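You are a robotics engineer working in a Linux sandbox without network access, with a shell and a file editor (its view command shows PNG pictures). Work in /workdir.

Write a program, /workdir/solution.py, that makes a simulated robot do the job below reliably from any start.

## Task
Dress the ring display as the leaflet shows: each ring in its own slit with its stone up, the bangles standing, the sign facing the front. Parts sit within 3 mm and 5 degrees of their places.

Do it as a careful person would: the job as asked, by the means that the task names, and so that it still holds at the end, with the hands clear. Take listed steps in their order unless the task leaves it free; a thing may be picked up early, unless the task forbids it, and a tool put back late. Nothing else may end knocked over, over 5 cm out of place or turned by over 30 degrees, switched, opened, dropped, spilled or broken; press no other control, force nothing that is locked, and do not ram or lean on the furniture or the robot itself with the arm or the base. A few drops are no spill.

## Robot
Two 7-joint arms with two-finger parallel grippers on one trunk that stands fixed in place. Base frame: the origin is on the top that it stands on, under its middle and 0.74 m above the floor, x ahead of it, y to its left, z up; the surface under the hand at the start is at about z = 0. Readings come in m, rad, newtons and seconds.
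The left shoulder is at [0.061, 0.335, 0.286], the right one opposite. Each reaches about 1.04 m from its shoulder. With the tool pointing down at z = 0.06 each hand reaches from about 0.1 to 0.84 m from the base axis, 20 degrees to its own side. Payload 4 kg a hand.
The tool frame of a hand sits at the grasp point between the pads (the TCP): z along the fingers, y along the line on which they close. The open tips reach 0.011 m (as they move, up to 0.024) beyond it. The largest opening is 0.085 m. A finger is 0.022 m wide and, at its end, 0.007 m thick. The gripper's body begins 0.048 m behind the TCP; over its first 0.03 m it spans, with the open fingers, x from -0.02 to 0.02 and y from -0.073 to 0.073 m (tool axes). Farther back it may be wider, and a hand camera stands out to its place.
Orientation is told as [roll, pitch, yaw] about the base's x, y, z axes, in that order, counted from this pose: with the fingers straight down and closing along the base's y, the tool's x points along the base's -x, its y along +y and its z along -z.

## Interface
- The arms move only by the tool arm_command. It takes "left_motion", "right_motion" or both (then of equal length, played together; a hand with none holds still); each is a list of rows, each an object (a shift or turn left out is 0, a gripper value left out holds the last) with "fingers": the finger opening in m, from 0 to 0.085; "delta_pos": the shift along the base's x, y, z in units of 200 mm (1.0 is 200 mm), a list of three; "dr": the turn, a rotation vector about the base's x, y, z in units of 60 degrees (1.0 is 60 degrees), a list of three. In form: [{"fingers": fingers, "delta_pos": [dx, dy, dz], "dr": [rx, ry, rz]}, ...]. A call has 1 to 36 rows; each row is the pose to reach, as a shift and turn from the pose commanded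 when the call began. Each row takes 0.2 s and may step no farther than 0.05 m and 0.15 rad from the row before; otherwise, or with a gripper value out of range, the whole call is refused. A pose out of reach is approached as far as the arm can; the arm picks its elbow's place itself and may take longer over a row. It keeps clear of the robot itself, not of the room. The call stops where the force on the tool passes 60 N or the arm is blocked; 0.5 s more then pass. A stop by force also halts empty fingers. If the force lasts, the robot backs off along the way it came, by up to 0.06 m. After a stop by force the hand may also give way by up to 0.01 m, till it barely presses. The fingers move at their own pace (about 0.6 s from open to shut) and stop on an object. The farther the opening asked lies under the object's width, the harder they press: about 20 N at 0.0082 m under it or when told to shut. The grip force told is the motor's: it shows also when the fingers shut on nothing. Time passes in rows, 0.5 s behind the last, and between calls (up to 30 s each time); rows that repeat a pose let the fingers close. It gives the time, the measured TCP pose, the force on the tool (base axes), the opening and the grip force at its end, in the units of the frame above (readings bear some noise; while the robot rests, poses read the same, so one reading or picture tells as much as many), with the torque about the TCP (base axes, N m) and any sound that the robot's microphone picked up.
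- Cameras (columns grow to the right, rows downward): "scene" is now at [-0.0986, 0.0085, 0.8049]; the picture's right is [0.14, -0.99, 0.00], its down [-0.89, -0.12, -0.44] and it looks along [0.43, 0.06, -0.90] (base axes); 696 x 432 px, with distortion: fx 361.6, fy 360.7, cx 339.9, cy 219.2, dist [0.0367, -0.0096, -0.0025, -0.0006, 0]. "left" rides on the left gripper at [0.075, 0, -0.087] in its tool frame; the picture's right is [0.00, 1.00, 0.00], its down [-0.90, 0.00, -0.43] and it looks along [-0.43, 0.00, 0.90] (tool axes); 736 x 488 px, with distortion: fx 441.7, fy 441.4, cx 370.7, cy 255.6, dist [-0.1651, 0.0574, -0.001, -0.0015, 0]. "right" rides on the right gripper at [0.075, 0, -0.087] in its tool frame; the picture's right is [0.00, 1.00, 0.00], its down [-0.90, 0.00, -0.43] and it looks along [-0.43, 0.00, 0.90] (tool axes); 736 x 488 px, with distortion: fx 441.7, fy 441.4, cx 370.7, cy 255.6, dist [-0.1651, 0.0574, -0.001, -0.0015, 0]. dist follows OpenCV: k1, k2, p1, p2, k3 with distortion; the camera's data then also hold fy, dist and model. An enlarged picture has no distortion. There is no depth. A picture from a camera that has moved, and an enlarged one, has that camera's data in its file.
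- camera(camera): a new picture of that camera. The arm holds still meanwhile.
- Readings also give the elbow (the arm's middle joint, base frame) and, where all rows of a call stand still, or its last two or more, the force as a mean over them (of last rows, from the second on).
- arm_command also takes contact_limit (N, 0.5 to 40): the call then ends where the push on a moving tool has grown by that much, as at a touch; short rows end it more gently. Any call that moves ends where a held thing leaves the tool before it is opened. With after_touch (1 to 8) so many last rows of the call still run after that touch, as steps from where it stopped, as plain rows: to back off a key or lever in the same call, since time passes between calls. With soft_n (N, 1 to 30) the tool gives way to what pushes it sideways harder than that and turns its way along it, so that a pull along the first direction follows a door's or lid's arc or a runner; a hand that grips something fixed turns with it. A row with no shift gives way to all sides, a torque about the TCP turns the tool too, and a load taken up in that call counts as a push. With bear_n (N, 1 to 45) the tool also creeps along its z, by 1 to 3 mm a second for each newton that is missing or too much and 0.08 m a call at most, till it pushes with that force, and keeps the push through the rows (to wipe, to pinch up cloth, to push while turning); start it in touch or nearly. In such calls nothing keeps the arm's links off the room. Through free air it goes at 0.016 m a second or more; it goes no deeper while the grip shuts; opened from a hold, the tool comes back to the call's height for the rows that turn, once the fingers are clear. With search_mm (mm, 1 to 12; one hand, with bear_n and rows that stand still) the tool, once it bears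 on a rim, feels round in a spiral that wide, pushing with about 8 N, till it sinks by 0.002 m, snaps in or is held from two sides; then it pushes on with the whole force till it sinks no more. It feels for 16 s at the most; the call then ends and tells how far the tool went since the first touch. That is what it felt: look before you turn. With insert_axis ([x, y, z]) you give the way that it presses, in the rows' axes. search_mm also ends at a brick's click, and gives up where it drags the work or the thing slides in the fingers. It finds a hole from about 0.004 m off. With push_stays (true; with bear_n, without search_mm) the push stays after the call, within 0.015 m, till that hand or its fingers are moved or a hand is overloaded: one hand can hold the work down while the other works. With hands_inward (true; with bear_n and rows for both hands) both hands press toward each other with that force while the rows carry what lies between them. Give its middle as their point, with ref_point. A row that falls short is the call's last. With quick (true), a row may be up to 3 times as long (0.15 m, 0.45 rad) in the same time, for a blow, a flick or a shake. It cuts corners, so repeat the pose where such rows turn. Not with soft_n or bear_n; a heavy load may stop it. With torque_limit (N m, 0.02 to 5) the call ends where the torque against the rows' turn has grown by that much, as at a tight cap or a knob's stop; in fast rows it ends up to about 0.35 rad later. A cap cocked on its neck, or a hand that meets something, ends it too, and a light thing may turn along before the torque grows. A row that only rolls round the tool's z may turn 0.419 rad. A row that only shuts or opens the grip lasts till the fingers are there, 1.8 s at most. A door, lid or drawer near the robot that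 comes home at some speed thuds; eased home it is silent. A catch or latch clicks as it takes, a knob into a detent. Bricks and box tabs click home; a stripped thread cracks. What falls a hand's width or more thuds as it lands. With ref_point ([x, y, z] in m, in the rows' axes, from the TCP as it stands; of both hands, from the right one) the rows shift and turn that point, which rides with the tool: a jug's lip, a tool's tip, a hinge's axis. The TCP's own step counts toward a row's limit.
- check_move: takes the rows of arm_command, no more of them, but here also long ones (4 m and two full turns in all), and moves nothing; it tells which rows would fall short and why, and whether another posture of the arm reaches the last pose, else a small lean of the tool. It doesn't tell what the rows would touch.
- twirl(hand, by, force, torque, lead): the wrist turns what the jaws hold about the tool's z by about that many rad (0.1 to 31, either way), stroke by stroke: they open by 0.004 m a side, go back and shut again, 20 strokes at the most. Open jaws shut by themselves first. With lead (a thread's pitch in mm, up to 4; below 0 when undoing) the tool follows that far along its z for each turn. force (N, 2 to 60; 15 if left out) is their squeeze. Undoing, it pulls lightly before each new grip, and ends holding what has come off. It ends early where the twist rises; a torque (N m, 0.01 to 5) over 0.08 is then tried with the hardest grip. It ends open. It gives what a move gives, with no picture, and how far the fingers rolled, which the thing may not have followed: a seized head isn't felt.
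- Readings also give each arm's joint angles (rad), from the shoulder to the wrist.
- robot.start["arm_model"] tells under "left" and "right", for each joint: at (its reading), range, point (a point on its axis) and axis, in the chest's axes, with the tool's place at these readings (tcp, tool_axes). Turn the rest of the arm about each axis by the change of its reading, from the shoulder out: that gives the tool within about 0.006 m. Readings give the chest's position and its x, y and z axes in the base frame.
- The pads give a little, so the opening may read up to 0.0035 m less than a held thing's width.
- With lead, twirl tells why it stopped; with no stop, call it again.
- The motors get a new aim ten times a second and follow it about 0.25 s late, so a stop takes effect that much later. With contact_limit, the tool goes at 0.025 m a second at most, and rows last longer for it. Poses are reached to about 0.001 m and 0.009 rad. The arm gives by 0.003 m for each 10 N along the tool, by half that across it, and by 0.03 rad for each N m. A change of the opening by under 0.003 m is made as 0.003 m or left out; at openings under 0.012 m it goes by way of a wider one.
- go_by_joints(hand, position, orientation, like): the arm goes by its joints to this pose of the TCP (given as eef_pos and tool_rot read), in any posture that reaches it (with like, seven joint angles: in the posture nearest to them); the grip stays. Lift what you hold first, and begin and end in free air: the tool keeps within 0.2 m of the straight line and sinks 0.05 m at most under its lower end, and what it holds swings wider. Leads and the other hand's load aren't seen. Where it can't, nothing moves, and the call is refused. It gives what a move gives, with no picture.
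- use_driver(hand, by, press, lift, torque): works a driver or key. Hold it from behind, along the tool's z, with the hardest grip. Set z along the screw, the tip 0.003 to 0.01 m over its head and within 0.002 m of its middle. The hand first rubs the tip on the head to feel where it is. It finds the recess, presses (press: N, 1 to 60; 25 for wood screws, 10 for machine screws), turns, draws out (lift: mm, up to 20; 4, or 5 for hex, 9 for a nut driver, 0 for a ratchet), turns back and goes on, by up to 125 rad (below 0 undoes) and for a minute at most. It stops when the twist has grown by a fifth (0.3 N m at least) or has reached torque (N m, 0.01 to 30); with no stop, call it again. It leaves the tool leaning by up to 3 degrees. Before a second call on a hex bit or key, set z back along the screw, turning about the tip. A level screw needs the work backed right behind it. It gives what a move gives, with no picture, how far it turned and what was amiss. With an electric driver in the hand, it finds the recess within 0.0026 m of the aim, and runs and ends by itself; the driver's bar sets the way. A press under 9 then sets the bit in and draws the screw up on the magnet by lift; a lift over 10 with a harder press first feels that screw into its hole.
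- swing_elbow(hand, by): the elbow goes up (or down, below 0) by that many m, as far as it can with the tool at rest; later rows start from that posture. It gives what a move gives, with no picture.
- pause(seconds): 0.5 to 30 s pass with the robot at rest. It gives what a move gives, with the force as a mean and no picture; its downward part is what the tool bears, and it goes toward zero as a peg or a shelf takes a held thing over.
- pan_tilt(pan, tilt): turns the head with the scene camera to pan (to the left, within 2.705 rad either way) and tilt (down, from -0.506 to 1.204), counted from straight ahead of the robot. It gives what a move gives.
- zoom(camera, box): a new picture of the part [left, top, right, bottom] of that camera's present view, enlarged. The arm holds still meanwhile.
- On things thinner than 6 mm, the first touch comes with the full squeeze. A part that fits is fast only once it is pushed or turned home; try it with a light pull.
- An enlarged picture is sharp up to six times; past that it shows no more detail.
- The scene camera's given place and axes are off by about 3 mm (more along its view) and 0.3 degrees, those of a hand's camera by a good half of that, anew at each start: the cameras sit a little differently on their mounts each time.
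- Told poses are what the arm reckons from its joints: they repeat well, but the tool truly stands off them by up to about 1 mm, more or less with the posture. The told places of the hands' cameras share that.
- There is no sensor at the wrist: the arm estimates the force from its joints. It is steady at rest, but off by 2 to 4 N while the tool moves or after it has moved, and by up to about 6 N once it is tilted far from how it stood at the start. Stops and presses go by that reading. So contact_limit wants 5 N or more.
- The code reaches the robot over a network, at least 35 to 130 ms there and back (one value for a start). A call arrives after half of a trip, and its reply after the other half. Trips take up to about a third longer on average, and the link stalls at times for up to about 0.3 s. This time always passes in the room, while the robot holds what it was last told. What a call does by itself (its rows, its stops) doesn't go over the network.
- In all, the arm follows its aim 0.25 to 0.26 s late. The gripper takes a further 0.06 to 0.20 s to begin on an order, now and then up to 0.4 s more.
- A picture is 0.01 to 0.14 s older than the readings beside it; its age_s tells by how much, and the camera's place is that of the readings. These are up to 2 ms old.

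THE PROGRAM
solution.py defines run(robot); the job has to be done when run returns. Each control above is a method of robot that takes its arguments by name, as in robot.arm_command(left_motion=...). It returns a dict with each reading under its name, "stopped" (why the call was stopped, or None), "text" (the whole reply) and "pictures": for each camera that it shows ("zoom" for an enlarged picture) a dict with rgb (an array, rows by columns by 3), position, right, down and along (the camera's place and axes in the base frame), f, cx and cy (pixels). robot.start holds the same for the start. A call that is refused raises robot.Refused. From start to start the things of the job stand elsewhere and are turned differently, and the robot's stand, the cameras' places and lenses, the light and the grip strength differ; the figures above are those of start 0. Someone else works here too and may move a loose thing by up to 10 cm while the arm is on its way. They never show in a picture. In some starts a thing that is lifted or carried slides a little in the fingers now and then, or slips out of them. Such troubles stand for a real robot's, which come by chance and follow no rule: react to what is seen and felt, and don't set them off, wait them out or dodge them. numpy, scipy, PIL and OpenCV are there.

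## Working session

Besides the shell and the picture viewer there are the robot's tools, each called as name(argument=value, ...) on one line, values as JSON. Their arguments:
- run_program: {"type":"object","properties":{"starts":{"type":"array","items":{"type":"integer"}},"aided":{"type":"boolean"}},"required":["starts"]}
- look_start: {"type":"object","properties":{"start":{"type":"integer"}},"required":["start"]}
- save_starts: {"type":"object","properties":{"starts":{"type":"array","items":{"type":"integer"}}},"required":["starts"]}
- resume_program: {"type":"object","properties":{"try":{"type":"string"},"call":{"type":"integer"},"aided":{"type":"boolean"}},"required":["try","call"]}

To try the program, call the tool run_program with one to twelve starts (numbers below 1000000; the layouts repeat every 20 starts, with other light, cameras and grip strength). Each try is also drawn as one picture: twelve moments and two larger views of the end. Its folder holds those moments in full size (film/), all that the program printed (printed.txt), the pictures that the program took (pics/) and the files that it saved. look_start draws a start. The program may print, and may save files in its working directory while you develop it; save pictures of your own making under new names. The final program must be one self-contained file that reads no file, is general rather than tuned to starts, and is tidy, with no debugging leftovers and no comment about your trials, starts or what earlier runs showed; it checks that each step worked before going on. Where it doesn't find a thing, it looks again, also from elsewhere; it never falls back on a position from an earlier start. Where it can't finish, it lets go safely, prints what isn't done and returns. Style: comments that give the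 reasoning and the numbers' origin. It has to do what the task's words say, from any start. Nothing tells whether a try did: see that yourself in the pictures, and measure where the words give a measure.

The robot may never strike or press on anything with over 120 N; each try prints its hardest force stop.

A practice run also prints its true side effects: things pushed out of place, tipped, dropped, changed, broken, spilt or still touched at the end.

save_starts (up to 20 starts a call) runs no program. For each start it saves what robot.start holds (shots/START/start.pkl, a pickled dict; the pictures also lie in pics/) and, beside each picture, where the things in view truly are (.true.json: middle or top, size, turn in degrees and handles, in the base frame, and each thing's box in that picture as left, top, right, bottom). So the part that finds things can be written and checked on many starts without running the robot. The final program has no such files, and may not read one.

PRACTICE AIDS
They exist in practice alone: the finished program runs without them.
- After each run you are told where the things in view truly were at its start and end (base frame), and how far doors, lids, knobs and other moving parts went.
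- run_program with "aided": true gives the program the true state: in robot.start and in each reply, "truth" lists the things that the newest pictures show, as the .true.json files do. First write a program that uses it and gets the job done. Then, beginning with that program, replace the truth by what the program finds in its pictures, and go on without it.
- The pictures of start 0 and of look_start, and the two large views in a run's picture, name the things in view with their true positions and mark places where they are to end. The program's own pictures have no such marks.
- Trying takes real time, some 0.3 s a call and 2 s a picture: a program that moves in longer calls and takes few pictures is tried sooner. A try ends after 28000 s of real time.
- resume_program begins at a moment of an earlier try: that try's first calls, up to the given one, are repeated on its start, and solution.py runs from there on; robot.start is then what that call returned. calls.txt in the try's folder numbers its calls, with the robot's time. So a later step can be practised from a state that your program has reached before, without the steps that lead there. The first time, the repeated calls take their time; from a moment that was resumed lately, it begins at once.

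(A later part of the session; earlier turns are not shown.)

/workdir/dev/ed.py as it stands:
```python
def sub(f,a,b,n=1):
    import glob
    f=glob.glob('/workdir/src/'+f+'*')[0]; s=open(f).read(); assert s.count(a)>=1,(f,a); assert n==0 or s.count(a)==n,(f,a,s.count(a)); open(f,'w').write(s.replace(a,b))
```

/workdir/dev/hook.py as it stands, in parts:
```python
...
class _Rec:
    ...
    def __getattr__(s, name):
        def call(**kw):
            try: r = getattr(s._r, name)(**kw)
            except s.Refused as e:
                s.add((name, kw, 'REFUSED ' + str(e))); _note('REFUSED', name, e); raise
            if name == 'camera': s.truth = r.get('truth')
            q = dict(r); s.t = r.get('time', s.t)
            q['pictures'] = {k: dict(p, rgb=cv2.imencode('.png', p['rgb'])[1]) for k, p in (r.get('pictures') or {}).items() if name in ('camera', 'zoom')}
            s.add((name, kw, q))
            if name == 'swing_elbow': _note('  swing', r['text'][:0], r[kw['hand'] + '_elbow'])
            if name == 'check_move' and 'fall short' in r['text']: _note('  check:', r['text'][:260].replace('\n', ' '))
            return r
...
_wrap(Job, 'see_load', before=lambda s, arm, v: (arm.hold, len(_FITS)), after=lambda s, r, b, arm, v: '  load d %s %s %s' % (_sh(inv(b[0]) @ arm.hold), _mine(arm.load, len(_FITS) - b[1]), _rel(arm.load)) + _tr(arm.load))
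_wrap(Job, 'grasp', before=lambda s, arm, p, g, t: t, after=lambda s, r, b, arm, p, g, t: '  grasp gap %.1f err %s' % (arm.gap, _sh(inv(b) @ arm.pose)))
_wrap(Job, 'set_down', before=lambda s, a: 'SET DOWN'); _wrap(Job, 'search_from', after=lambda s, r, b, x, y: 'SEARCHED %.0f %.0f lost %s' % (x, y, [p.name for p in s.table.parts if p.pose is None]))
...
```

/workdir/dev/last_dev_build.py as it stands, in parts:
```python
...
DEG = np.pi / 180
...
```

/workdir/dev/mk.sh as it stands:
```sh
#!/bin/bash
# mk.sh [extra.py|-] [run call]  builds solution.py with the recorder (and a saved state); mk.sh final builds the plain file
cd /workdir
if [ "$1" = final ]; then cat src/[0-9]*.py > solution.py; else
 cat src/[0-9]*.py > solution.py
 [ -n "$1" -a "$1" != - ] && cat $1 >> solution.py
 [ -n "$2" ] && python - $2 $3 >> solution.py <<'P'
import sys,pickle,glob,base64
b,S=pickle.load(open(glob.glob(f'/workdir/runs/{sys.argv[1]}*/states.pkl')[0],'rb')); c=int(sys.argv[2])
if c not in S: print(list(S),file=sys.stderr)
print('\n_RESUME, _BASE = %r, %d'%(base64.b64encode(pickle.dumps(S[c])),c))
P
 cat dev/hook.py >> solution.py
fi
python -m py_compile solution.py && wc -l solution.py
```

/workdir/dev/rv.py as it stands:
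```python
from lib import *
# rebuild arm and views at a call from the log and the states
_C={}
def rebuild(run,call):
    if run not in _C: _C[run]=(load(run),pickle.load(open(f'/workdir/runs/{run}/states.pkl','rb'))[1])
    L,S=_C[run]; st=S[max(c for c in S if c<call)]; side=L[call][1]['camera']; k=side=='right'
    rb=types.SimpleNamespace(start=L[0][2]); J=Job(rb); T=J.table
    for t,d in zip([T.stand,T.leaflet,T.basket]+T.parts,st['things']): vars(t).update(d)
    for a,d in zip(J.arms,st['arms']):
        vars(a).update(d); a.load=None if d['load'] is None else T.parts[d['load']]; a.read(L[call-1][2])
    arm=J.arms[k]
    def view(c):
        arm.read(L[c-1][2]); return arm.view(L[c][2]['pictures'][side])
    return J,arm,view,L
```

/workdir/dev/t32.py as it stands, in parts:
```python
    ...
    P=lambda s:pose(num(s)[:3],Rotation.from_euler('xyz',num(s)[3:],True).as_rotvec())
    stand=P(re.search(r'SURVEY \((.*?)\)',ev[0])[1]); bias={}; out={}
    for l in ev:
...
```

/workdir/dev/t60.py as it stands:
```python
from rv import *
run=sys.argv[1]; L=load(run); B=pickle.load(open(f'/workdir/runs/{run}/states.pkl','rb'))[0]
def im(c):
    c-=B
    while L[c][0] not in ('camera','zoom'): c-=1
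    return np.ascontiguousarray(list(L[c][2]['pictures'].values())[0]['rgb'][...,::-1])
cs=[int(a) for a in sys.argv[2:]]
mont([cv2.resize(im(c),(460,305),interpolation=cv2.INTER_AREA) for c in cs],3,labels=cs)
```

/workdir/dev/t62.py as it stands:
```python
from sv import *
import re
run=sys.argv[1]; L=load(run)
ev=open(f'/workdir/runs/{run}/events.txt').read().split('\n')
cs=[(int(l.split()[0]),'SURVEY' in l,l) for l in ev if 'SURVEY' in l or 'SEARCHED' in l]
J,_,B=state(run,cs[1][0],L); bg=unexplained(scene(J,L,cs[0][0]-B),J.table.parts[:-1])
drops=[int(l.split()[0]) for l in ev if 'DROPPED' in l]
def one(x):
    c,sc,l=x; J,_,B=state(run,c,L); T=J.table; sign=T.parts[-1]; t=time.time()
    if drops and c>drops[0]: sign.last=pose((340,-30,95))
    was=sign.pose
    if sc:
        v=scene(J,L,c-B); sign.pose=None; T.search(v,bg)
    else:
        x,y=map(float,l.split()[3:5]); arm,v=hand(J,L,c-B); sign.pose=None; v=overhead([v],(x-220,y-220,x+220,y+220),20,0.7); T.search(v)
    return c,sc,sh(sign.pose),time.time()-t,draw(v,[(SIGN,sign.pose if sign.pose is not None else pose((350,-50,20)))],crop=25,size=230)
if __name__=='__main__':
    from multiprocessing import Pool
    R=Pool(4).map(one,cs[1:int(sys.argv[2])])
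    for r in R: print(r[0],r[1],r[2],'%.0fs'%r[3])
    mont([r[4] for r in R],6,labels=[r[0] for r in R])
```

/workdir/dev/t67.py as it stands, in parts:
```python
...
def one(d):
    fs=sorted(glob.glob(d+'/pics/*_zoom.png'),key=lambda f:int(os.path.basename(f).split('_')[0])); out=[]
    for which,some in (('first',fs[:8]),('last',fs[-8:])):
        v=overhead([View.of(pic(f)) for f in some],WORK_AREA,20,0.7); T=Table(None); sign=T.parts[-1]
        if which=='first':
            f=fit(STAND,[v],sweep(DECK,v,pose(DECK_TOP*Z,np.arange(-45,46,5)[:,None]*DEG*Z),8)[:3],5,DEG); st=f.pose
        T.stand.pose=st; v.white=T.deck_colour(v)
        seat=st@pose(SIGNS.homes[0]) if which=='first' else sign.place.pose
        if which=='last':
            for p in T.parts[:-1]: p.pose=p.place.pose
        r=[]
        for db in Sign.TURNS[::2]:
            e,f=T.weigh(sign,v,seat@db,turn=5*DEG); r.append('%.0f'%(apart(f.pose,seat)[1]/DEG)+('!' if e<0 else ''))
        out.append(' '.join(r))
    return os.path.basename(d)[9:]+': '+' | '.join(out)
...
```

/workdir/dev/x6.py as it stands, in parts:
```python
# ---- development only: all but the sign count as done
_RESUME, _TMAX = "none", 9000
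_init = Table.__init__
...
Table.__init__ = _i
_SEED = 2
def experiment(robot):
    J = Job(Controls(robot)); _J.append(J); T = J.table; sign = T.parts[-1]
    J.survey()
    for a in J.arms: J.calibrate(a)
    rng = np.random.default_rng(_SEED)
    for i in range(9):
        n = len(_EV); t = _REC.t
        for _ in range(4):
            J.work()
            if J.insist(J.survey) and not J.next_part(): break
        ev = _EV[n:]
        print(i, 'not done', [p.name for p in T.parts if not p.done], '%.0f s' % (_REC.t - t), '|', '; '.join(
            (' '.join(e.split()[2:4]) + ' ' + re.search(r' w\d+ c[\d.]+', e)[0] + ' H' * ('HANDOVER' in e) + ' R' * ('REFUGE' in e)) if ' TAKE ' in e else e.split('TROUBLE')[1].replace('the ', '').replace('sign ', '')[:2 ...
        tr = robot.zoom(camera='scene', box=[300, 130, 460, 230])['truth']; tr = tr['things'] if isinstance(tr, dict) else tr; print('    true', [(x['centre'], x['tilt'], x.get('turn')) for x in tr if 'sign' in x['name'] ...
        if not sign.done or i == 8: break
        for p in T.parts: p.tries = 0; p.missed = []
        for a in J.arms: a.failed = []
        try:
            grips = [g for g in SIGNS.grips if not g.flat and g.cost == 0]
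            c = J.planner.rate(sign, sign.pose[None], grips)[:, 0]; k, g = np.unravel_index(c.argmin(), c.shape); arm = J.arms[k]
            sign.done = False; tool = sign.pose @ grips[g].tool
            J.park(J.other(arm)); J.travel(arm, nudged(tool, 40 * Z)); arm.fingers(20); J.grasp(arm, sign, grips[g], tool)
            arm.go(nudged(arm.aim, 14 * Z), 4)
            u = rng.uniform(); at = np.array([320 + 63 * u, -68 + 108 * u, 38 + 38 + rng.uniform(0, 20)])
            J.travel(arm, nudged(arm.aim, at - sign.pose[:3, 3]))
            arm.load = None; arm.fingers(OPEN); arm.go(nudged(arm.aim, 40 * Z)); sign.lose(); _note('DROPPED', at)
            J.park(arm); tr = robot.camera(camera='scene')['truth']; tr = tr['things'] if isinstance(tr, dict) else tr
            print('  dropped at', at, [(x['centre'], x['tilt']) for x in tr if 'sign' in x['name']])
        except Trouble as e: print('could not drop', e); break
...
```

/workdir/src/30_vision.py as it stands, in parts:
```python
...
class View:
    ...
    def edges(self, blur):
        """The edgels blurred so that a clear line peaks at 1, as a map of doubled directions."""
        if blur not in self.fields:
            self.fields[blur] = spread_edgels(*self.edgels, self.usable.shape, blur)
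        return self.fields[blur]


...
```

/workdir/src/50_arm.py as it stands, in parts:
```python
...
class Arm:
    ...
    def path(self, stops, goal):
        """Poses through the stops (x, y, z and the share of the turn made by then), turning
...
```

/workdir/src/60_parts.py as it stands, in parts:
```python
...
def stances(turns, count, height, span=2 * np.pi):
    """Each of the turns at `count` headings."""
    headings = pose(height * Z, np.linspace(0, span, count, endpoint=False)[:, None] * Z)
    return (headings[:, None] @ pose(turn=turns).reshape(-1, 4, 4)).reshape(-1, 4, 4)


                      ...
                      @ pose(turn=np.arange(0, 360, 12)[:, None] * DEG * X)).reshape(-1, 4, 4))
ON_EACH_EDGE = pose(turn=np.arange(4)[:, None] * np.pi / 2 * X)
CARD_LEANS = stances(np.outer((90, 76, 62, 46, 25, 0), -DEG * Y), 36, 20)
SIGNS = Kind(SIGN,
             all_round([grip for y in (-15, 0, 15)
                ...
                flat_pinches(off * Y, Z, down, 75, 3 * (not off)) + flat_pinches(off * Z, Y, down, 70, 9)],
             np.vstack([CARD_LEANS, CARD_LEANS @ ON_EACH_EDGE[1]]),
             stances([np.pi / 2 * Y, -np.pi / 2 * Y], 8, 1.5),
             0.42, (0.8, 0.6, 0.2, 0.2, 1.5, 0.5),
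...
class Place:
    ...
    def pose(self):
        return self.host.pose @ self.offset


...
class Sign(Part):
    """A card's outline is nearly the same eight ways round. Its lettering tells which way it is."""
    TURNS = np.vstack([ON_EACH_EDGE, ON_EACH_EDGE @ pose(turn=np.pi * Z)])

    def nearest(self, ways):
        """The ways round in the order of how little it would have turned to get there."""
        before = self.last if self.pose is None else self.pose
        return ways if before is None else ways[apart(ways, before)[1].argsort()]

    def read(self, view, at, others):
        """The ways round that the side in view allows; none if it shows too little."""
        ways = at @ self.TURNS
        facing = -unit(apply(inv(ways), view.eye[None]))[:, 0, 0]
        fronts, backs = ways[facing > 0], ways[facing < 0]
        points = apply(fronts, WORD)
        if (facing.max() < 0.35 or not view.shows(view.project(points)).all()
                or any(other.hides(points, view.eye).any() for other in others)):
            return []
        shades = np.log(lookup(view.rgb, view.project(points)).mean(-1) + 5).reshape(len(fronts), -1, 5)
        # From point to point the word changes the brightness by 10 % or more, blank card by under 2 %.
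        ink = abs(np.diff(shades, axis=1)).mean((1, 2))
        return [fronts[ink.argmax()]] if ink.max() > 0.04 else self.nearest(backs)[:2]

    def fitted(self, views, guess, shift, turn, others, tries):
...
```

View /workdir/v/a.png

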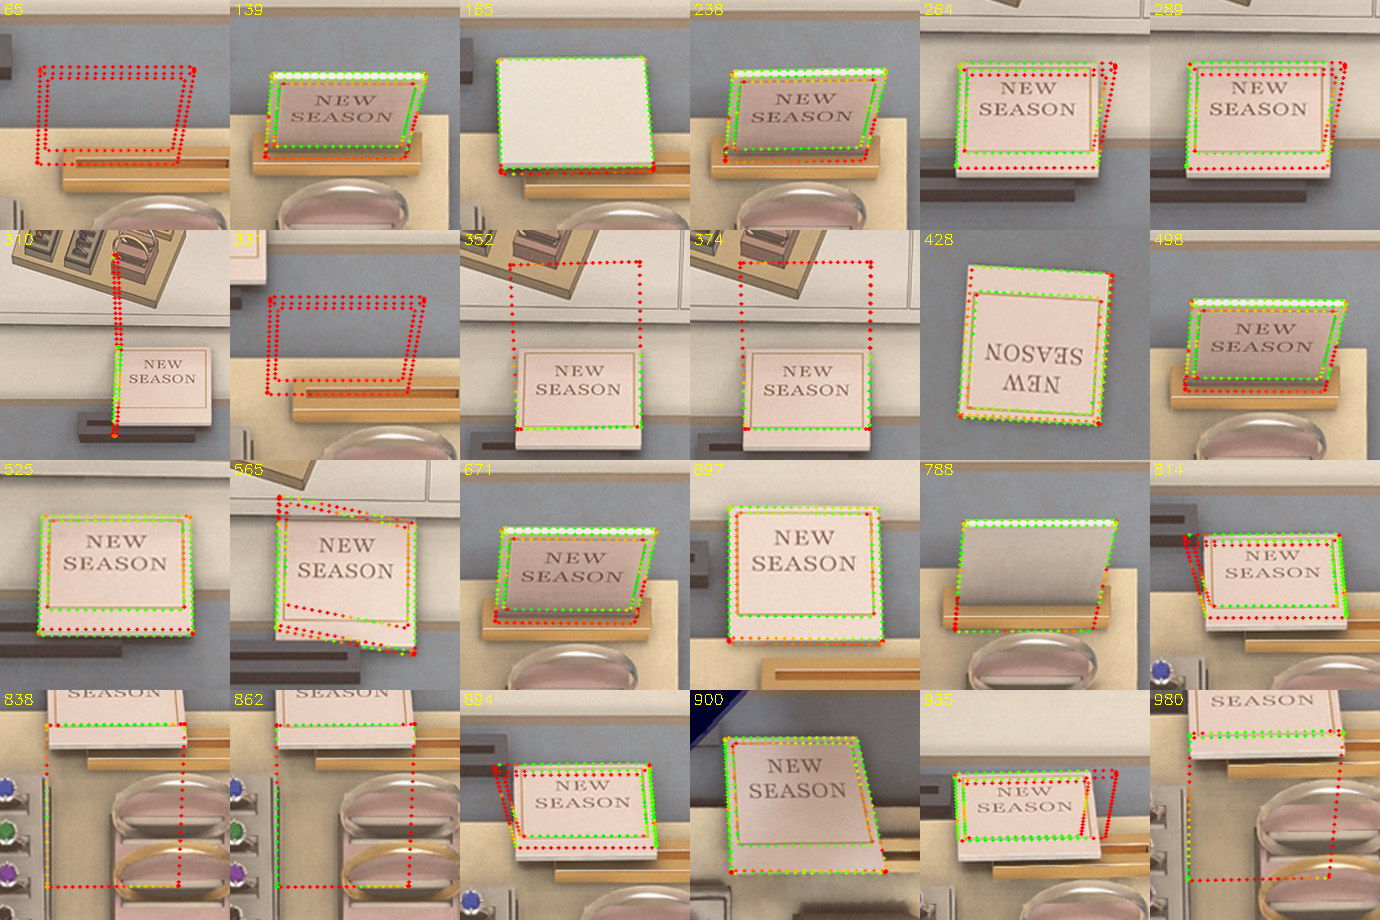

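```bash
cd /workdir; python3 - <<'E'
import sys; sys.path.insert(0,'dev')
from ed import sub
sub('60','''        # From point to point the word changes the brightness by 10 % or more, blank card by under 2 %.
        ink = abs(np.diff(shades, axis=1)).mean((1, 2))
        return [fronts[ink.argmax()]] if ink.max() > 0.04 else self.nearest(backs)[:2]
''','''        # From point to point the word changes the brightness by 10 % or more, the blank patch opposite by under 2 %.
        ink = abs(np.diff(shades, axis=1)).mean((1, 2))
        ink -= np.roll(ink, 2)
        return [fronts[ink.argmax()]] if ink.max() > 0.04 else self.nearest(backs)[:2]
''')
sub('60','''ON_EACH_EDGE = pose(turn=np.arange(4)[:, None] * np.pi / 2 * X)
CARD_LEANS = stances(np.outer((90, 76, 62, 46, 25, 0), -DEG * Y), 36, 20)
''','''# A card's outline is nearly the same on each of its edges, and from either side.
CARD_TURNS = np.vstack([pose(turn=np.arange(4)[:, None] * np.pi / 2 * X) @ pose(turn=side * Z) for side in (0, np.pi)])
''')
sub('60','''             np.vstack([CARD_LEANS, CARD_LEANS @ ON_EACH_EDGE[1]]),
''','''             np.vstack([stances(np.outer((88, 75, 61, 45, 25, 0), -DEG * Y), 30, 20) @ turn for turn in CARD_TURNS[2:]]),
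''')
sub('60','''    """A card's outline is nearly the same eight ways round. Its lettering tells which way it is."""
    TURNS = np.vstack([ON_EACH_EDGE, ON_EACH_EDGE @ pose(turn=np.pi * Z)])
''','''    """Only its lettering tells which way round it is."""
''')
s=open('src/60_parts.py').read().replace('self.TURNS','CARD_TURNS'); open('src/60_parts.py','w').write(s)
E
sed -i 's/Sign.TURNS/CARD_TURNS/' dev/t67.py; cd dev; python3 t67.py | tail -12;  python3 t62.py 041_start130 25
```

```text
100: 5 5 5 5 | 4 4 4 4    101: 5 5 5 5 | 1 1 1 1    102: 6 6 6 6 | 2 2 2 2
103: 6 6 6 6 | 4 4 4 4    104: 6 4 6 6 | 1 1 1 1    105: 5 5 5 5 | 3 3 3 3
114: 6 6 6 6 | 2 2 2 2    115: 6 6 6 6 | 2 2 2 2    116: 5 5 5 5 | 4 4 4 4
117: 6 5 5 5 | 2 2 2 2    118: 6 6 6 6 | 3 1 3 3    119: 6 5 5 5 | 1 0 0 0
106: 6 6 6 6 | 2 2 2 2    107: 5 5 5 5 | 4 4 4 4    108: 5 5 5 5 | 2 2 2 2
109: 5 5 5 5 | 0 0 1 1    110: 5 5 5 5 | 0 4 4 4    111: 5 5 5 5 | 2 2 2 2
112: 5 5 5 5 | 3 3 3 3    113: 6 6 6 6 | 3 3 3 3    124: 6 6 6 6 | 4 1 1 1
125: 5 6 5 5 | 4 4 4 4    134: 6 6 6 6 | 2 2 2 2    137: 6 6 6 6 | 1 3 3 3
108: 5 5 5 5 | 2 2 2 2    121: 6 6 6 6 | 2 2 2 2    128: 6 6 6 6 | 0 4 4 4
129: 5 5 5 5 | 2 2 2 2    130: 5 5 5 5 | 177! 6! 180! 180!    135: 5 5 5 5 | 2 1 2 2
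136: 5 5 5 5 | 1 1 1 1    139: 6 6 6 6 | 2 2 2 2    144: 6 5 5 5 | 2 2 2 2
145: 5 1 5 5 | 4 4 4 4    148: 6 6 6 6 | 2 2 2 2    154: 5 5 5 5 | 2 2 2 2
65 True None 55s
139 True (319 -68 62) n[-1.   0.  -0.1] up[-0.1  0.   1. ] 54s
165 True (352 -49 25) n[-0.4  0.  -0.9] up[-0.9 -0.   0.4] 56s
238 True (321 -68 63) n[-1. -0. -0.] up[-0.  0.  1.] 7s
264 True (415 21 11) n[ 0.3 -0.   0.9] up[ 0.9 -0.  -0.3] 56s
289 True (414 21 11) n[0.3 0.  0.9] up[ 0.9 -0.  -0.3] 56s
310 True (414 21 12) n[ 0.3 -0.   0.9] up[ 0.9 -0.  -0.3] 55s
331 True (414 21 12) n[0.3 0.  0.9] up[ 0.9 -0.  -0.3] 54s
352 True (414 21 12) n[ 0.3 -0.   0.9] up[ 0.9 -0.  -0.3] 54s
374 True (414 21 12) n[ 0.3 -0.   0.9] up[ 0.9 -0.  -0.3] 55s
428 True (307 251 9) n[0. 0. 1.] up[-1.   0.1  0. ] 57s
498 True (321 -69 62) n[-1.  0. -0.] up[-0.  0.  1.] 7s
525 True (412 1 12) n[ 0.4 -0.   0.9] up[ 0.9  0.  -0.4] 56s
565 True (427 5 14) n[ 0.1 -0.2  1. ] up[ 1.  -0.  -0.1] 54s
671 True (322 -68 62) n[-1.  0. -0.] up[-0. -0.  1.] 7s
697 True (357 -43 49) n[-1.   0.1  0.1] up[0.1 0.1 1. ] 55s
788 True (316 -68 62) n[ 1.   0.  -0.1] up[-0.1  0.  -1. ] 7s
814 True (348 -41 26) n[0.5 0.  0.9] up[ 0.9  0.  -0.5] 55s
838 True (348 -41 26) n[0.5 0.  0.9] up[ 0.9  0.  -0.5] 56s
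862 True (348 -41 25) n[0.5 0.  0.9] up[ 0.9  0.  -0.5] 44s
894 True (348 -41 26) n[ 0.5 -0.   0.9] up[ 0.9  0.  -0.5] 56s
900 False (347 -41 26) n[0.5 0.  0.9] up[ 0.9  0.  -0.5] 56s
935 True (356 -38 48) n[-1.   0.  -0.2] up[ 0.2 -0.1 -1. ] 43s
980 True (348 -39 40) n[0.8 0.1 0.6] up[-0.6  0.1  0.8] 41s
```

View /workdir/v/a.png

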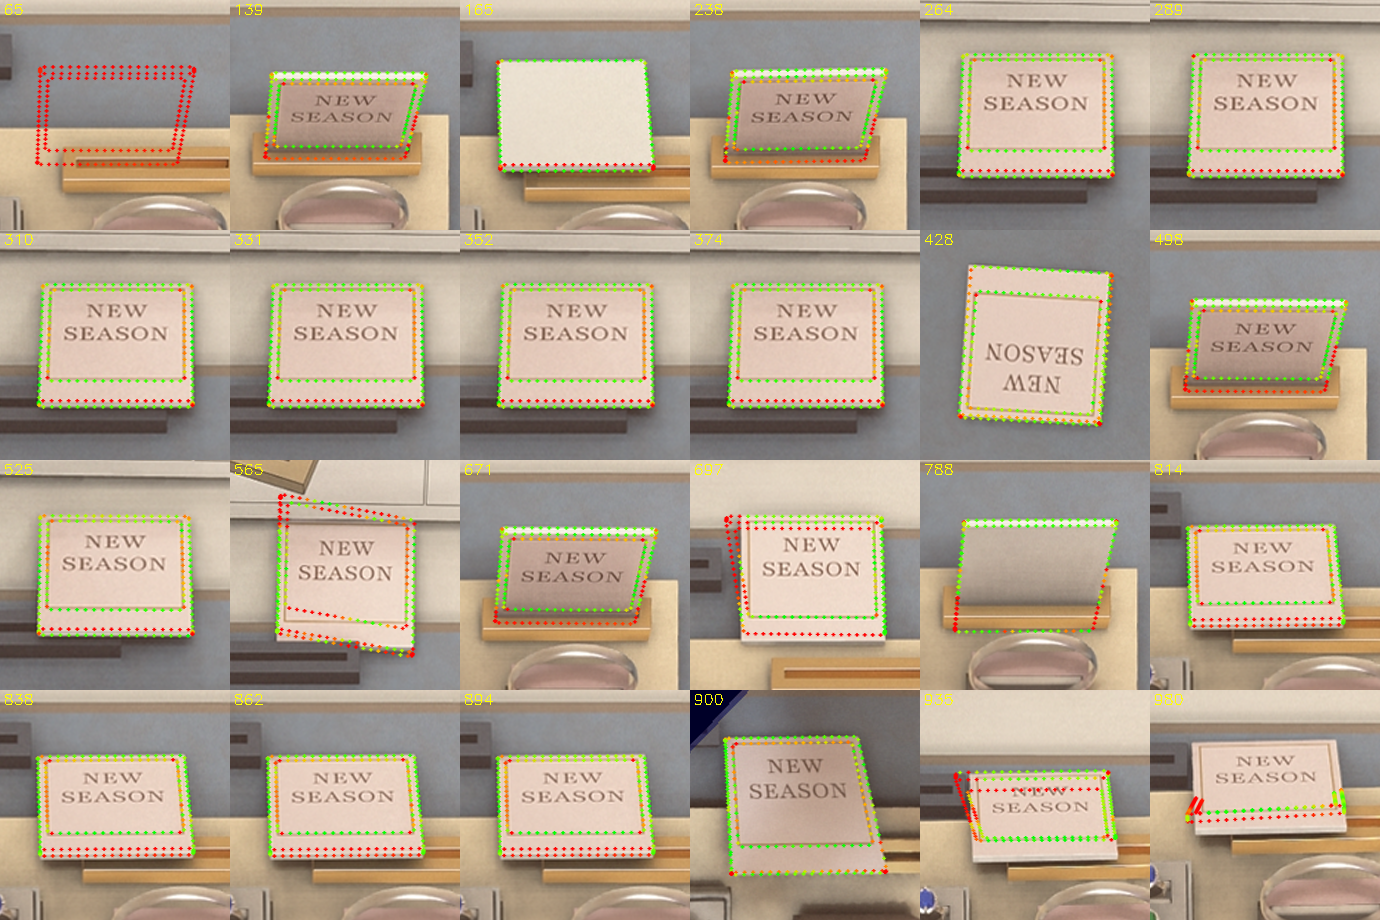

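```bash
cd /workdir; python3 - <<'E'
import sys; sys.path.insert(0,'dev')
from ed import sub
sub('60','''np.vstack([stances(np.outer((88, 75, 61, 45, 25, 0), -DEG * Y), 30, 20) @ turn for turn in CARD_TURNS[2:]]),''',
'''np.vstack([stances(np.outer((88, 75, 61, 46, 30), -DEG * Y), 30, 20) @ turn for turn in CARD_TURNS[2:]]),''')
s=open('dev/x6.py').read().replace('"none", 9000','"none", 3300').replace("(' '.join(e.split()[2:4]) + ' ' + re.search","(re.search").replace("for e in ev if ' TAKE ' in e or 'TROUBLE' in e))","for e in ev if ' TAKE ' in e or 'TROUBLE' in e)[:420])").replace('_SEED = 2','_SEED = 3')
open('dev/x6.py','w').write(s)
h=open('dev/hook.py').read().replace("'  grasp gap %.1f err %s' % (arm.gap,","'  grasp gap %.1f F%.0f err %s' % (arm.gap, _REC.last[arm.side + '_finger_force'],").replace("            q = dict(r);","            if name == 'arm_command': s.last = r\n            q = dict(r);")
open('dev/hook.py','w').write(h)
E
dev/mk.sh dev/x6.py
```

```text
2210 solution.py
```

resume_program(try="runs/035_start130", call=669, aided=true)

```text
start 130: the program ran to its end; ended at 1965 s after 772 calls; force stops 0; side effects: none; picture: runs/042_start130/film.png
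truly, at the start (base frame, m): empty ring frame middle [0.163, 0.175, 0.018], turned -97.0 degrees; slotted ring pad middle [0.396, 0.19, 0.018], turned -14.0 degrees; empty ring frame middle [0.357, 0.369, 0.016], turned 134.0 degrees; slotted ring pad middle [0.235, 0.344, 0.018], turned 164.0 degrees; white pearl cocktail ring middle [0.219, -0.25, 0.03], turned -90.0 degrees; pink cocktail ring middle [0.191, -0.185, 0.029], turned -90.0 degrees; red cocktail ring middle [0.275, -0.25, 0.029], turned -90.0 degrees; orange cocktail ring middle [0.247, -0.185, 0.029], turned -90.0 degrees; blue cocktail ring middle [0.191, -0.25, 0.029], turned -90.0 degrees; green cocktail ring middle [0.275, -0.185, 0.029], turned -90.0 degrees; purple cocktail ring middle [0.247, -0.25, 0.029], turned -90.0 degrees; black cocktail ring middle [0.219, -0.185, 0.029], turned -90.0 degrees; slotted bangle block middle [0.364, -0.294, 0.022], turned 1.0 degrees; round gold display bangle middle [0.369, -0.205, 0.045], turned -90.0 degrees; round silver display bangle middle [0.331, -0.205, 0.045], turned -90.0 degrees; new season sign middle [0.385, 0.04, 0.047], turned -90.0 degrees
truly, at the end (base frame, m): empty ring frame middle [0.254, 0.083, 0.03], turned 90.0 degrees; slotted ring pad middle [0.255, 0.083, 0.033], turned 90.0 degrees; empty ring frame middle [0.254, 0.016, 0.03], turned 90.0 degrees; slotted ring pad middle [0.254, 0.016, 0.033], turned 91.0 degrees; white pearl cocktail ring middle [0.286, 0.082, 0.047], turned 91.0 degrees; pink cocktail ring middle [0.265, 0.083, 0.046], turned 91.0 degrees; red cocktail ring middle [0.244, 0.083, 0.046], turned 90.0 degrees; orange cocktail ring middle [0.223, 0.083, 0.046], turned -90.0 degrees; blue cocktail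 ring middle [0.286, 0.016, 0.046], turned 91.0 degrees; green cocktail ring middle [0.264, 0.016, 0.046], turned 92.0 degrees; purple cocktail ring middle [0.244, 0.015, 0.046], turned 91.0 degrees; black cocktail ring middle [0.222, 0.016, 0.046], turned -89.0 degrees; slotted bangle block middle [0.255, -0.069, 0.033], turned 90.0 degrees; round gold display bangle middle [0.239, -0.069, 0.064], turned -90.0 degrees; round silver display bangle middle [0.271, -0.069, 0.064], turned -90.0 degrees; new season sign middle [0.39, 0.013, 0.022], turned -90.0 degrees
0 not done [] 206 s |  w75 c4.5 H;  slipped out of finger;  no room for fingers a;  w75 c3.9 H;  slipped out of finger;  w75 c4.5 H
    true [([0.319, -0.069, 0.064], 2, None)]
  dropped at [325.4 -58.7  80.7] [([0.352, -0.064, 0.026], 65)]
1 not done [] 123 s |  w70 c9.0 H
    true [([0.32, -0.068, 0.064], 0, None)]
  dropped at [370.5  18.5  87.6] [([0.416, 0.02, 0.013], 108)]
2 not done [] 122 s |  w70 c9.7 H
    true [([0.321, -0.069, 0.064], 1, None)]
  dropped at [325.9 -57.8  84.7] [([0.365, -0.057, 0.021], 106)]
3 not done [] 108 s |  w70 c9.0 H
    true [([0.32, -0.069, 0.064], 0, None)]
  dropped at [350.2 -16.3  79.2] [([0.343, -0.016, 0.029], 61)]
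4 not done [] 72 s |  w70 c15.2
    true [([0.321, -0.067, 0.064], 2, None)]
  dropped at [366.3  11.3  78.3] [([0.389, 0.012, 0.022], 90)]
5 not done ['sign'] 280 s |  w70 c9.0 H;  no room or no reach f;  w70 c9.0 H;  no room or no reach f;  w70 c9.0 H;  lies otherwise than i;  w70 c9.0 H;  fingers met something;  w70 c9.0 H;  lies otherwise than i;  w70 c9.0 H;  no room or no reach f;  w70 c9.0 H;  lies otherwise than i;  w70 c9.0 H;  lies otherwise than i;  w75 c3.0 H;  lies otherwise than i;  w75 c0.0 H;  no room or no reach f;  w75 c3.0 H;  lies otherwise than i;  w75 c0.0 H; 
    true [([0.39, 0.013, 0.022], 90, None)]
```

```bash
cd /workdir; cp dev/final_b.py solution.py; grep -E "grasp" runs/042_start130/events.txt | cut -c1-60 | head -12; n=$(grep -n DROPPED runs/042_start130/events.txt | tail -1 | cut -d: -f1); tail -n +$n runs/042_start130/events.txt | grep -v -E "anchor|swing" | cut -c1-170 | head -48; cd dev; python3 t60.py 042_start130 $(tail -n +$n ../runs/042_start130/events.txt | grep " see " | head -6 | awk '{print $1}')
```

```text
  50  922.6   grasp gap 74.8 F29 err (-0.5 0.1 -0.1|0.1 -0.0
  89  982.6   grasp gap 74.8 F29 err (-0.1 -0.6 0.1|0.0 0.0 
 119 1032.6   grasp gap 74.8 F29 err (-0.0 0.1 -0.4|0.1 -0.0
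 140 1056.9   grasp gap 2.7 F23 err (-0.3 -0.2 -0.3|-0.1 0.0
 181 1129.8   grasp gap 2.7 F24 err (-0.2 0.1 -0.5|-0.2 -0.2
 213 1183.2   grasp gap 70.0 F29 err (-0.1 0.0 -0.2|0.0 -0.0
 237 1216.3   grasp gap 2.7 F24 err (-0.1 0.4 -0.3|-0.2 0.1 
 281 1281.2   grasp gap 2.7 F24 err (-0.7 -0.1 -0.4|-0.2 0.2
 315 1338.5   grasp gap 70.0 F28 err (-0.5 -0.2 1.0|0.0 -0.1
 340 1374.3   grasp gap 3.2 F24 err (0.7 0.5 -0.3|-0.4 0.1 0
 382 1432.3   grasp gap 2.7 F24 err (0.3 -0.0 0.1|-0.2 -0.2 
 414 1483.2   grasp gap 70.0 F29 err (0.3 -0.0 0.0|0.1 0.1 0
 550 1675.4 DROPPED [366.3  11.3  78.3]
 564 1683.3 SURVEY (268.0 0.0 24.1|0.0 0.0 0.0) sign (391.1 11.7 18.1|173.7 88.9 173.9)
 564 1683.3 TAKE sign (391.1 11.7 18.1|173.7 88.9 173.9) right w70 c9.0 C28 tool (412.1 11.8 25.2|-0.0 -0.0 -179.8) -> (360.0 79.7 179.9|-0.0 45.5 -90.0) HANDOVER (360.0 
 570 1714.2   see sign (389.4 11.9 20.4|121.1 89.7 121.2) q0.66 c0.72 s0.25 / q0.62 c0.82 s0.26 / *q0.65 c0.72 s0.25 m0.99  T [389  12  22] tilt 90
 570 1714.2 TROUBLE no room or no reach for the hand at the sign
 570 1714.2 TAKE sign (389.4 11.9 20.4|121.1 89.7 121.2) right w70 c9.0 C25 tool (410.4 12.0 27.8|0.0 0.0 0.1) -> (360.0 -60.4 110.1|0.0 -45.1 90.0) HANDOVER (360.0 -39.0
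 577 1725.4   see sign (389.2 11.8 20.5|-113.0 89.7 -113.0) q0.76 c0.82 s0.38 / q0.73 c0.82 s0.35 / *q0.75 c0.72 s0.32 m0.95  T [389  12  22] tilt 90
 577 1725.4 TROUBLE no room or no reach for the hand at the sign
 577 1725.4 TAKE sign (389.2 11.8 20.5|-113.0 89.7 -113.0) left w70 c9.0 C25 tool (410.2 11.8 27.9|0.0 -0.0 179.9) -> (360.0 -79.6 180.1|0.0 45.1 90.0) HANDOVER (360.0 -1
 588 1746.2   see sign (389.0 11.7 20.4|-102.8 -89.8 102.8) q0.66 c0.72 s0.26 / *q0.68 c0.45 s0.17 m0.82  T [389  12  22] tilt 90
 588 1746.2 TROUBLE the sign lies otherwise than it seemed to
 588 1746.2 TAKE sign (389.0 11.7 20.4|-102.8 -89.8 102.8) left w70 c9.0 C23 tool (410.0 11.7 27.9|0.0 0.0 -180.0) -> (360.0 -49.9 80.4|0.0 -45.0 -90.0) HANDOVER (360.0 -
 593 1750.2   see sign (389.0 11.8 21.0|171.2 -89.3 -171.3) q0.69 c0.45 s0.17 / *q0.68 c0.55 s0.21 m0.73  T [389  12  22] tilt 90
 597 1753.6   see sign (388.8 11.8 21.0|155.6 -89.7 -155.4) q0.73 c0.89 s0.39 / *q0.73 c0.89 s0.36 m0.88  T [389  12  22] tilt 90
 598 1757.2   touch F [-0.9 -0.3  1.1] 
 599 1758.5 TROUBLE the fingers met something on their way to the sign
 599 1758.5 TAKE sign (388.8 11.8 21.0|155.6 -89.7 -155.4) left w70 c9.0 C25 tool (409.8 11.8 28.6|0.0 -0.0 0.2) -> (360.0 -49.8 150.5|0.0 45.1 90.0) HANDOVER (360.0 -101
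 606 1769.5   see sign (389.3 11.8 20.4|164.8 89.2 164.9) q0.79 c0.45 s0.22 / q0.73 c0.82 s0.35 / *q0.77 c0.72 s0.33 m0.98  T [389  12  22] tilt 90
 606 1769.5 TROUBLE the sign lies otherwise than it seemed to
 606 1769.5 TAKE sign (389.3 11.8 20.4|164.8 89.2 164.9) left w70 c9.0 C25 tool (410.3 11.8 27.6|0.0 0.0 0.1) -> (360.0 60.4 110.0|0.0 -45.4 -90.0) HANDOVER (360.0 38.8 1
 612 1774.8   see sign (389.2 11.7 21.4|-144.2 87.8 -144.0) q0.72 c0.82 s0.34 / *q0.74 c0.82 s0.36 / q0.74 c0.72 s0.31 m0.88  T [389  12  22] tilt 90
 616 1778.1   see sign (389.5 11.9 20.5|150.4 89.4 150.6) q0.67 c1.43 s0.53 / q0.67 c1.43 s0.52 / *q0.67 c1.43 s0.52 m0.96  T [389  12  22] tilt 90
 616 1778.1 TROUBLE no room or no reach for the hand at the sign
 616 1778.1 TAKE sign (389.5 11.9 20.5|150.4 89.4 150.6) left w70 c9.0 C28 tool (410.5 11.9 27.8|-0.0 -0.0 -179.9) -> (360.0 -79.6 180.0|-0.0 45.3 90.0) HANDOVER (360.0 -
 622 1787.9   see sign (389.1 11.7 20.5|-72.3 -89.9 72.5) q0.72 c0.72 s0.30 / *q0.68 c0.45 s0.16 m0.84  T [389  12  22] tilt 90
 622 1787.9 TROUBLE the sign lies otherwise than it seemed to
 622 1787.9 TAKE sign (389.1 11.7 20.5|-72.3 -89.9 72.5) left w70 c9.0 C28 tool (410.1 11.8 28.0|0.0 -0.0 -179.8) -> (360.0 -49.9 80.4|-0.0 -45.0 -90.0) HANDOVER (360.0 -
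 628 1793.2   see sign (387.8 9.6 15.1|92.9 -74.6 -2.9) q0.67 c0.45 s0.17 / q0.67 c0.45 s0.17 / *q0.66 c0.55 s0.17 m0.79  T [389  12  22] tilt 90
 628 1793.2 TROUBLE the sign lies otherwise than it seemed to
 628 1793.2 TAKE sign (387.8 9.6 15.1|92.9 -74.6 -2.9) left w75 c3.0 C24 tool (363.3 9.5 28.1|-0.0 -15.0 180.0) -> (333.5 -61.6 120.4|44.8 8.6 171.4) HANDOVER (352.2 -102
 633 1797.8   see sign (383.0 10.2 9.1|93.3 -76.1 -3.4) *q0.68 c0.41 s0.14 m0.85  T [389  12  22] tilt 90
 633 1797.8 TROUBLE the sign lies otherwise than it seemed to
 633 1797.8 TAKE sign (383.0 10.2 9.1|93.3 -76.1 -3.4) left w75 c0.0 C24 tool (362.6 10.2 23.9|-0.0 -0.0 179.9) -> (339.6 -59.5 100.5|45.4 -0.1 -179.9) HANDOVER (374.6 -1
 638 1801.7   see sign (386.9 9.7 14.4|103.9 -72.9 -13.7) *q0.62 c0.43 s0.12 m0.86  T [389  12  22] tilt 90
 638 1801.7 TROUBLE no room or no reach for the hand at the sign
 638 1801.7 TAKE sign (386.9 9.7 14.4|103.9 -72.9 -13.7) right w75 c3.0 C24 tool (362.5 9.4 27.9|-0.0 -15.0 -179.8) -> (386.5 -78.7 90.4|46.5 9.1 -8.6) HANDOVER (367.8 -3
 647 1815.6   see sign (382.8 14.1 9.3|84.5 -77.0 5.8) *q0.69 c0.48 s0.16 m0.97  T [389  12  22] tilt 90
 647 1815.6 TROUBLE the sign lies otherwise than it seemed to
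 647 1815.6 TAKE sign (382.8 14.1 9.3|84.5 -77.0 5.8) right w75 c0.0 C23 tool (362.3 14.1 23.9|0.0 -0.0 -179.7) -> (380.5 -80.3 100.4|44.4 0.1 -0.1) HANDOVER (345.4 -36.9
 652 1819.5   see sign (386.9 13.9 13.7|78.2 -69.9 11.7) *q0.67 c0.41 s0.14 m0.96  T [389  12  22] tilt 90
 652 1819.5 TROUBLE no room or no reach for the hand at the sign
 652 1819.5 TAKE sign (386.9 13.9 13.7|78.2 -69.9 11.7) right w75 c3.0 C26 tool (362.8 14.2 28.2|0.0 -15.0 179.9) -> (386.4 -79.5 91.8|42.9 8.0 -8.5) HANDOVER (367.8 -39.
 657 1823.3   see sign (382.7 13.7 8.2|79.9 -74.3 10.4) *q0.69 c0.50 s0.18 m0.95  T [389  12  22] tilt 90
 657 1823.3 TROUBLE the sign lies otherwise than it seemed to
 657 1823.3 TAKE sign (382.7 13.7 8.2|79.9 -74.3 10.4) right w75 c0.3 C24 tool (362.5 13.7 23.9|-0.0 0.0 0.4) -> (380.2 -81.1 101.2|-43.6 -0.3 179.7) HANDOVER (345.5 -36.
 664 1834.6   see sign (385.3 9.6 8.8|90.1 -73.4 0.1) *q0.54 c0.23 s0.05 m0.91  T [389  12  22] tilt 90
 664 1834.6 TROUBLE no room or no reach for the hand at the sign
 664 1834.6 TAKE sign (385.3 9.6 8.8|90.1 -73.4 0.1) right w75 c3.0 C27 tool (360.8 9.6 25.5|-0.0 -15.0 -179.9) -> (387.3 -81.0 92.8|44.5 8.5 -8.5) HANDOVER (367.8 -38.3 
```

View /workdir/v/a.png

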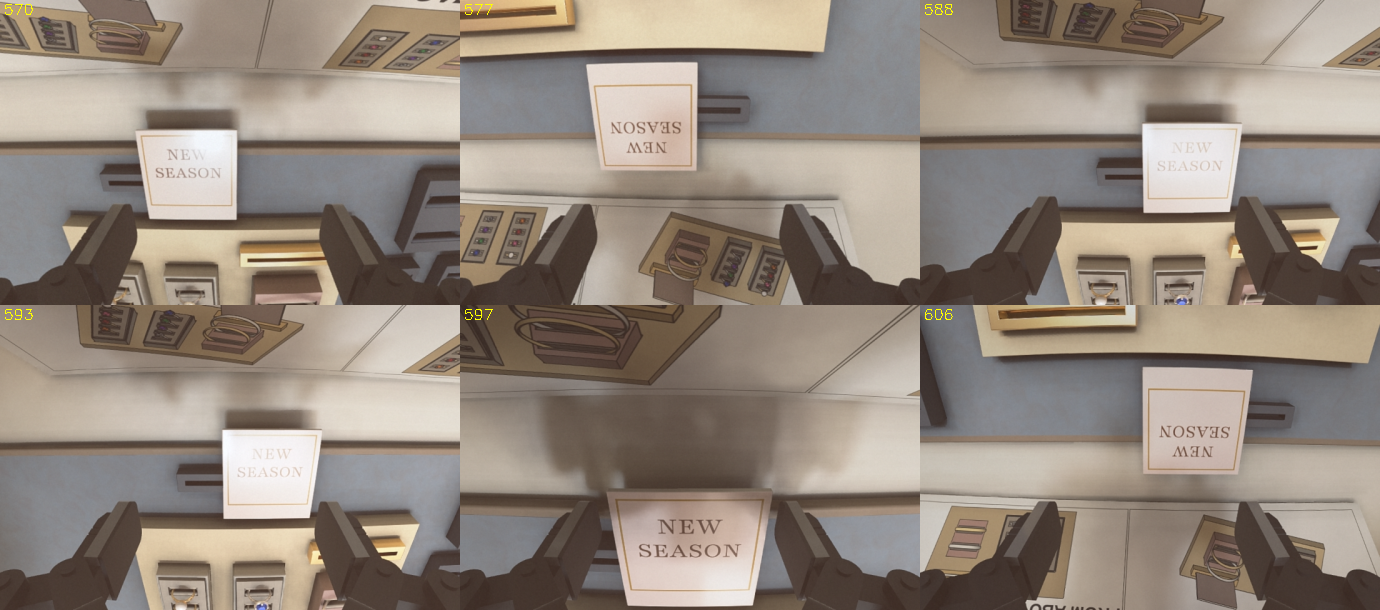

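```bash
cd /workdir; python3 - <<'E'
import sys; sys.path.insert(0,'dev')
from ed import sub
sub('60','''    sole: np.ndarray = None     # for a part that lies flat: where the fingertips meet the ground, in the tool frame
''','''    sole: np.ndarray = None     # for a part that lies flat: where the fingertips meet the ground, in the tool frame
    origin: "Grip" = None       # the grip as it was before it was suited to the ground
''')
sub('70','''            return grip
        sole = part.pose''','''            return grip
        grip = grip.origin or grip
        sole = part.pose''')
sub('70','''        return replace(grip, tool=inv(part.pose) @ sole @ inv(grip.sole), cost=cost)''','''        return replace(grip, tool=inv(part.pose) @ sole @ inv(grip.sole), cost=cost, origin=grip)''')
sub('60','''        return [fronts[ink.argmax()]] if ink.max() > 0.04 else self.nearest(backs)[:2]
''','''        # No word shows on its back, nor in a glare; then it is left to the edges.
        return [fronts[ink.argmax()]] if ink.max() > 0.04 else [at, *self.nearest(backs)[:2]]
''')
E
sed -n '1,45p' runs/042_start130/events.txt | grep -v -E "anchor|swing|calib" | cut -c1-150 | head -30
```

```text
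  20  858.9 SURVEY (268.0 0.0 24.1|0.0 0.0 0.0) sign (342.0 251.2 7.9|-135.9 89.4 -139.4)
  37  906.3 TAKE sign (342.0 251.2 7.9|-135.9 89.4 -139.4) right w75 c4.5 C22 tool (340.7 230.2 23.9|-0.0 -0.0 -93.5) -> (381.0 -81.3 101.2|45.2 -0.0 
  42  914.0   see sign (341.1 250.7 9.7|167.4 89.3 164.0) q0.72 c0.81 s0.34 / q0.75 c0.73 s0.33 / *q0.76 c0.68 s0.31 m0.92  T [341 251  11] tilt 90
  47  918.6   see sign (341.2 250.5 9.5|-87.8 89.9 -91.2) q0.70 c1.44 s0.57 / q0.72 c1.32 s0.55 / *q0.73 c1.27 s0.54 m0.94  T [341 251  11] tilt 90
  50  922.6   grasp gap 74.8 F29 err (-0.5 0.1 -0.1|0.1 -0.0 0.2)
  52  924.9 PUT sign (341.7 251.2 45.6|-148.0 89.7 -151.7) right w75 c0.0 C16 tool (340.4 229.7 60.1|-0.2 -0.0 -93.6) -> (381.5 -80.3 100.3|45.0 -0.0 
  54  928.2   lose sign q0.72 c1.32 v1.00 / q0.73 c1.27 v1.00
  54  928.2 TROUBLE the sign slipped out of the fingers
  67  936.3 SURVEY (268.0 0.0 24.1|0.0 0.0 0.0) sign (370.6 160.9 7.5|-123.5 89.8 167.2)
  67  936.3 NO PLAN sign
  77  970.3   see sign (369.7 160.7 9.9|154.6 89.1 85.3) q0.72 c1.55 s0.66 / q0.73 c1.55 s0.66 / *q0.73 c1.49 s0.63 m0.97  T [369 161  11] tilt 90
  77  970.3 TROUBLE no room for the fingers at the sign
  77  970.3 TAKE sign (369.7 160.7 9.9|154.6 89.1 85.3) right w75 c3.9 C22 tool (389.4 168.1 23.9|-0.0 0.0 -159.3) -> (339.0 60.0 99.9|45.4 0.0 -0.0) 
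  82  975.1   see sign (369.9 160.8 9.6|-159.0 89.8 131.7) q0.62 c0.64 s0.21 / q0.62 c0.65 s0.21 / *q0.60 c0.67 s0.20 m0.97  T [369 161  11] tilt 90
  86  978.3   see sign (369.7 160.6 10.0|26.9 89.8 -42.5) q0.63 c1.34 s0.44 / q0.61 c1.43 s0.45 / *q0.62 c1.33 s0.42 m0.97  T [369 161  11] tilt 90
  89  982.6   grasp gap 74.8 F29 err (-0.1 -0.6 0.1|0.0 0.0 -0.1)
  91  984.9 PUT sign (369.7 161.1 45.5|26.9 89.8 -42.4) right w75 c0.0 C16 tool (389.2 168.5 59.3|0.0 -0.0 -159.3) -> (339.1 60.3 99.8|44.9 0.0 -0.0) 
  93  988.1   lose sign q0.61 c1.43 v1.00 / q0.62 c1.33 v1.00
  93  988.1 TROUBLE the sign slipped out of the fingers
 106  995.1 SURVEY (268.0 0.0 24.1|0.0 0.0 0.0) sign (369.2 169.7 7.9|-30.1 88.2 -159.5)
 106  995.1 TAKE sign (369.2 169.7 7.9|-30.1 88.2 -159.5) left w75 c4.5 C24 tool (352.9 183.1 23.9|0.0 -0.0 140.6) -> (339.0 -58.9 101.4|44.2 0.0 180.
 112 1024.7   see sign (367.8 169.3 9.3|98.1 89.9 -30.9) q0.81 c0.72 s0.36 / q0.77 c0.75 s0.35 / *q0.77 c0.73 s0.34 m0.94  T [368 169  11] tilt 90
 116 1027.8   see sign (367.8 169.4 9.6|157.4 89.9 28.3) q0.74 c1.32 s0.57 / q0.75 c1.28 s0.57 / *q0.73 c1.30 s0.56 m0.95  T [368 169  11] tilt 90
 117 1030.7   touch F [-0.2 -0.9  0.8] 
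 119 1032.6   grasp gap 74.8 F29 err (-0.0 0.1 -0.4|0.1 -0.0 0.0)
 121 1035.0 PUT sign (367.3 169.7 45.0|157.4 89.9 28.3) left w75 c0.0 C16 tool (350.9 182.9 59.8|0.0 -0.0 140.9) -> (339.0 -59.6 100.4|45.0 0.0 180.0)
 128 1041.1   load d (-0.0 -0.1 0.1|0.0 -0.0 -0.4) *q0.67 c0.67 s0.24 / q0.66 c0.67 s0.24 T [360 -69  90] tilt 45
 134 1049.7   see sign (360.6 -68.6 89.9|-0.4 44.9 -91.0) *q0.50 c0.55 s0.11 m0.85  T [360 -69  90] tilt 45
 138 1052.4   see sign (360.6 -68.6 89.6|0.0 44.9 -90.3) *q0.54 c0.89 s0.21 m0.89  T [360 -69  90] tilt 45
 140 1056.9   grasp gap 2.7 F23 err (-0.3 -0.2 -0.3|-0.1 0.0 0.2)
```

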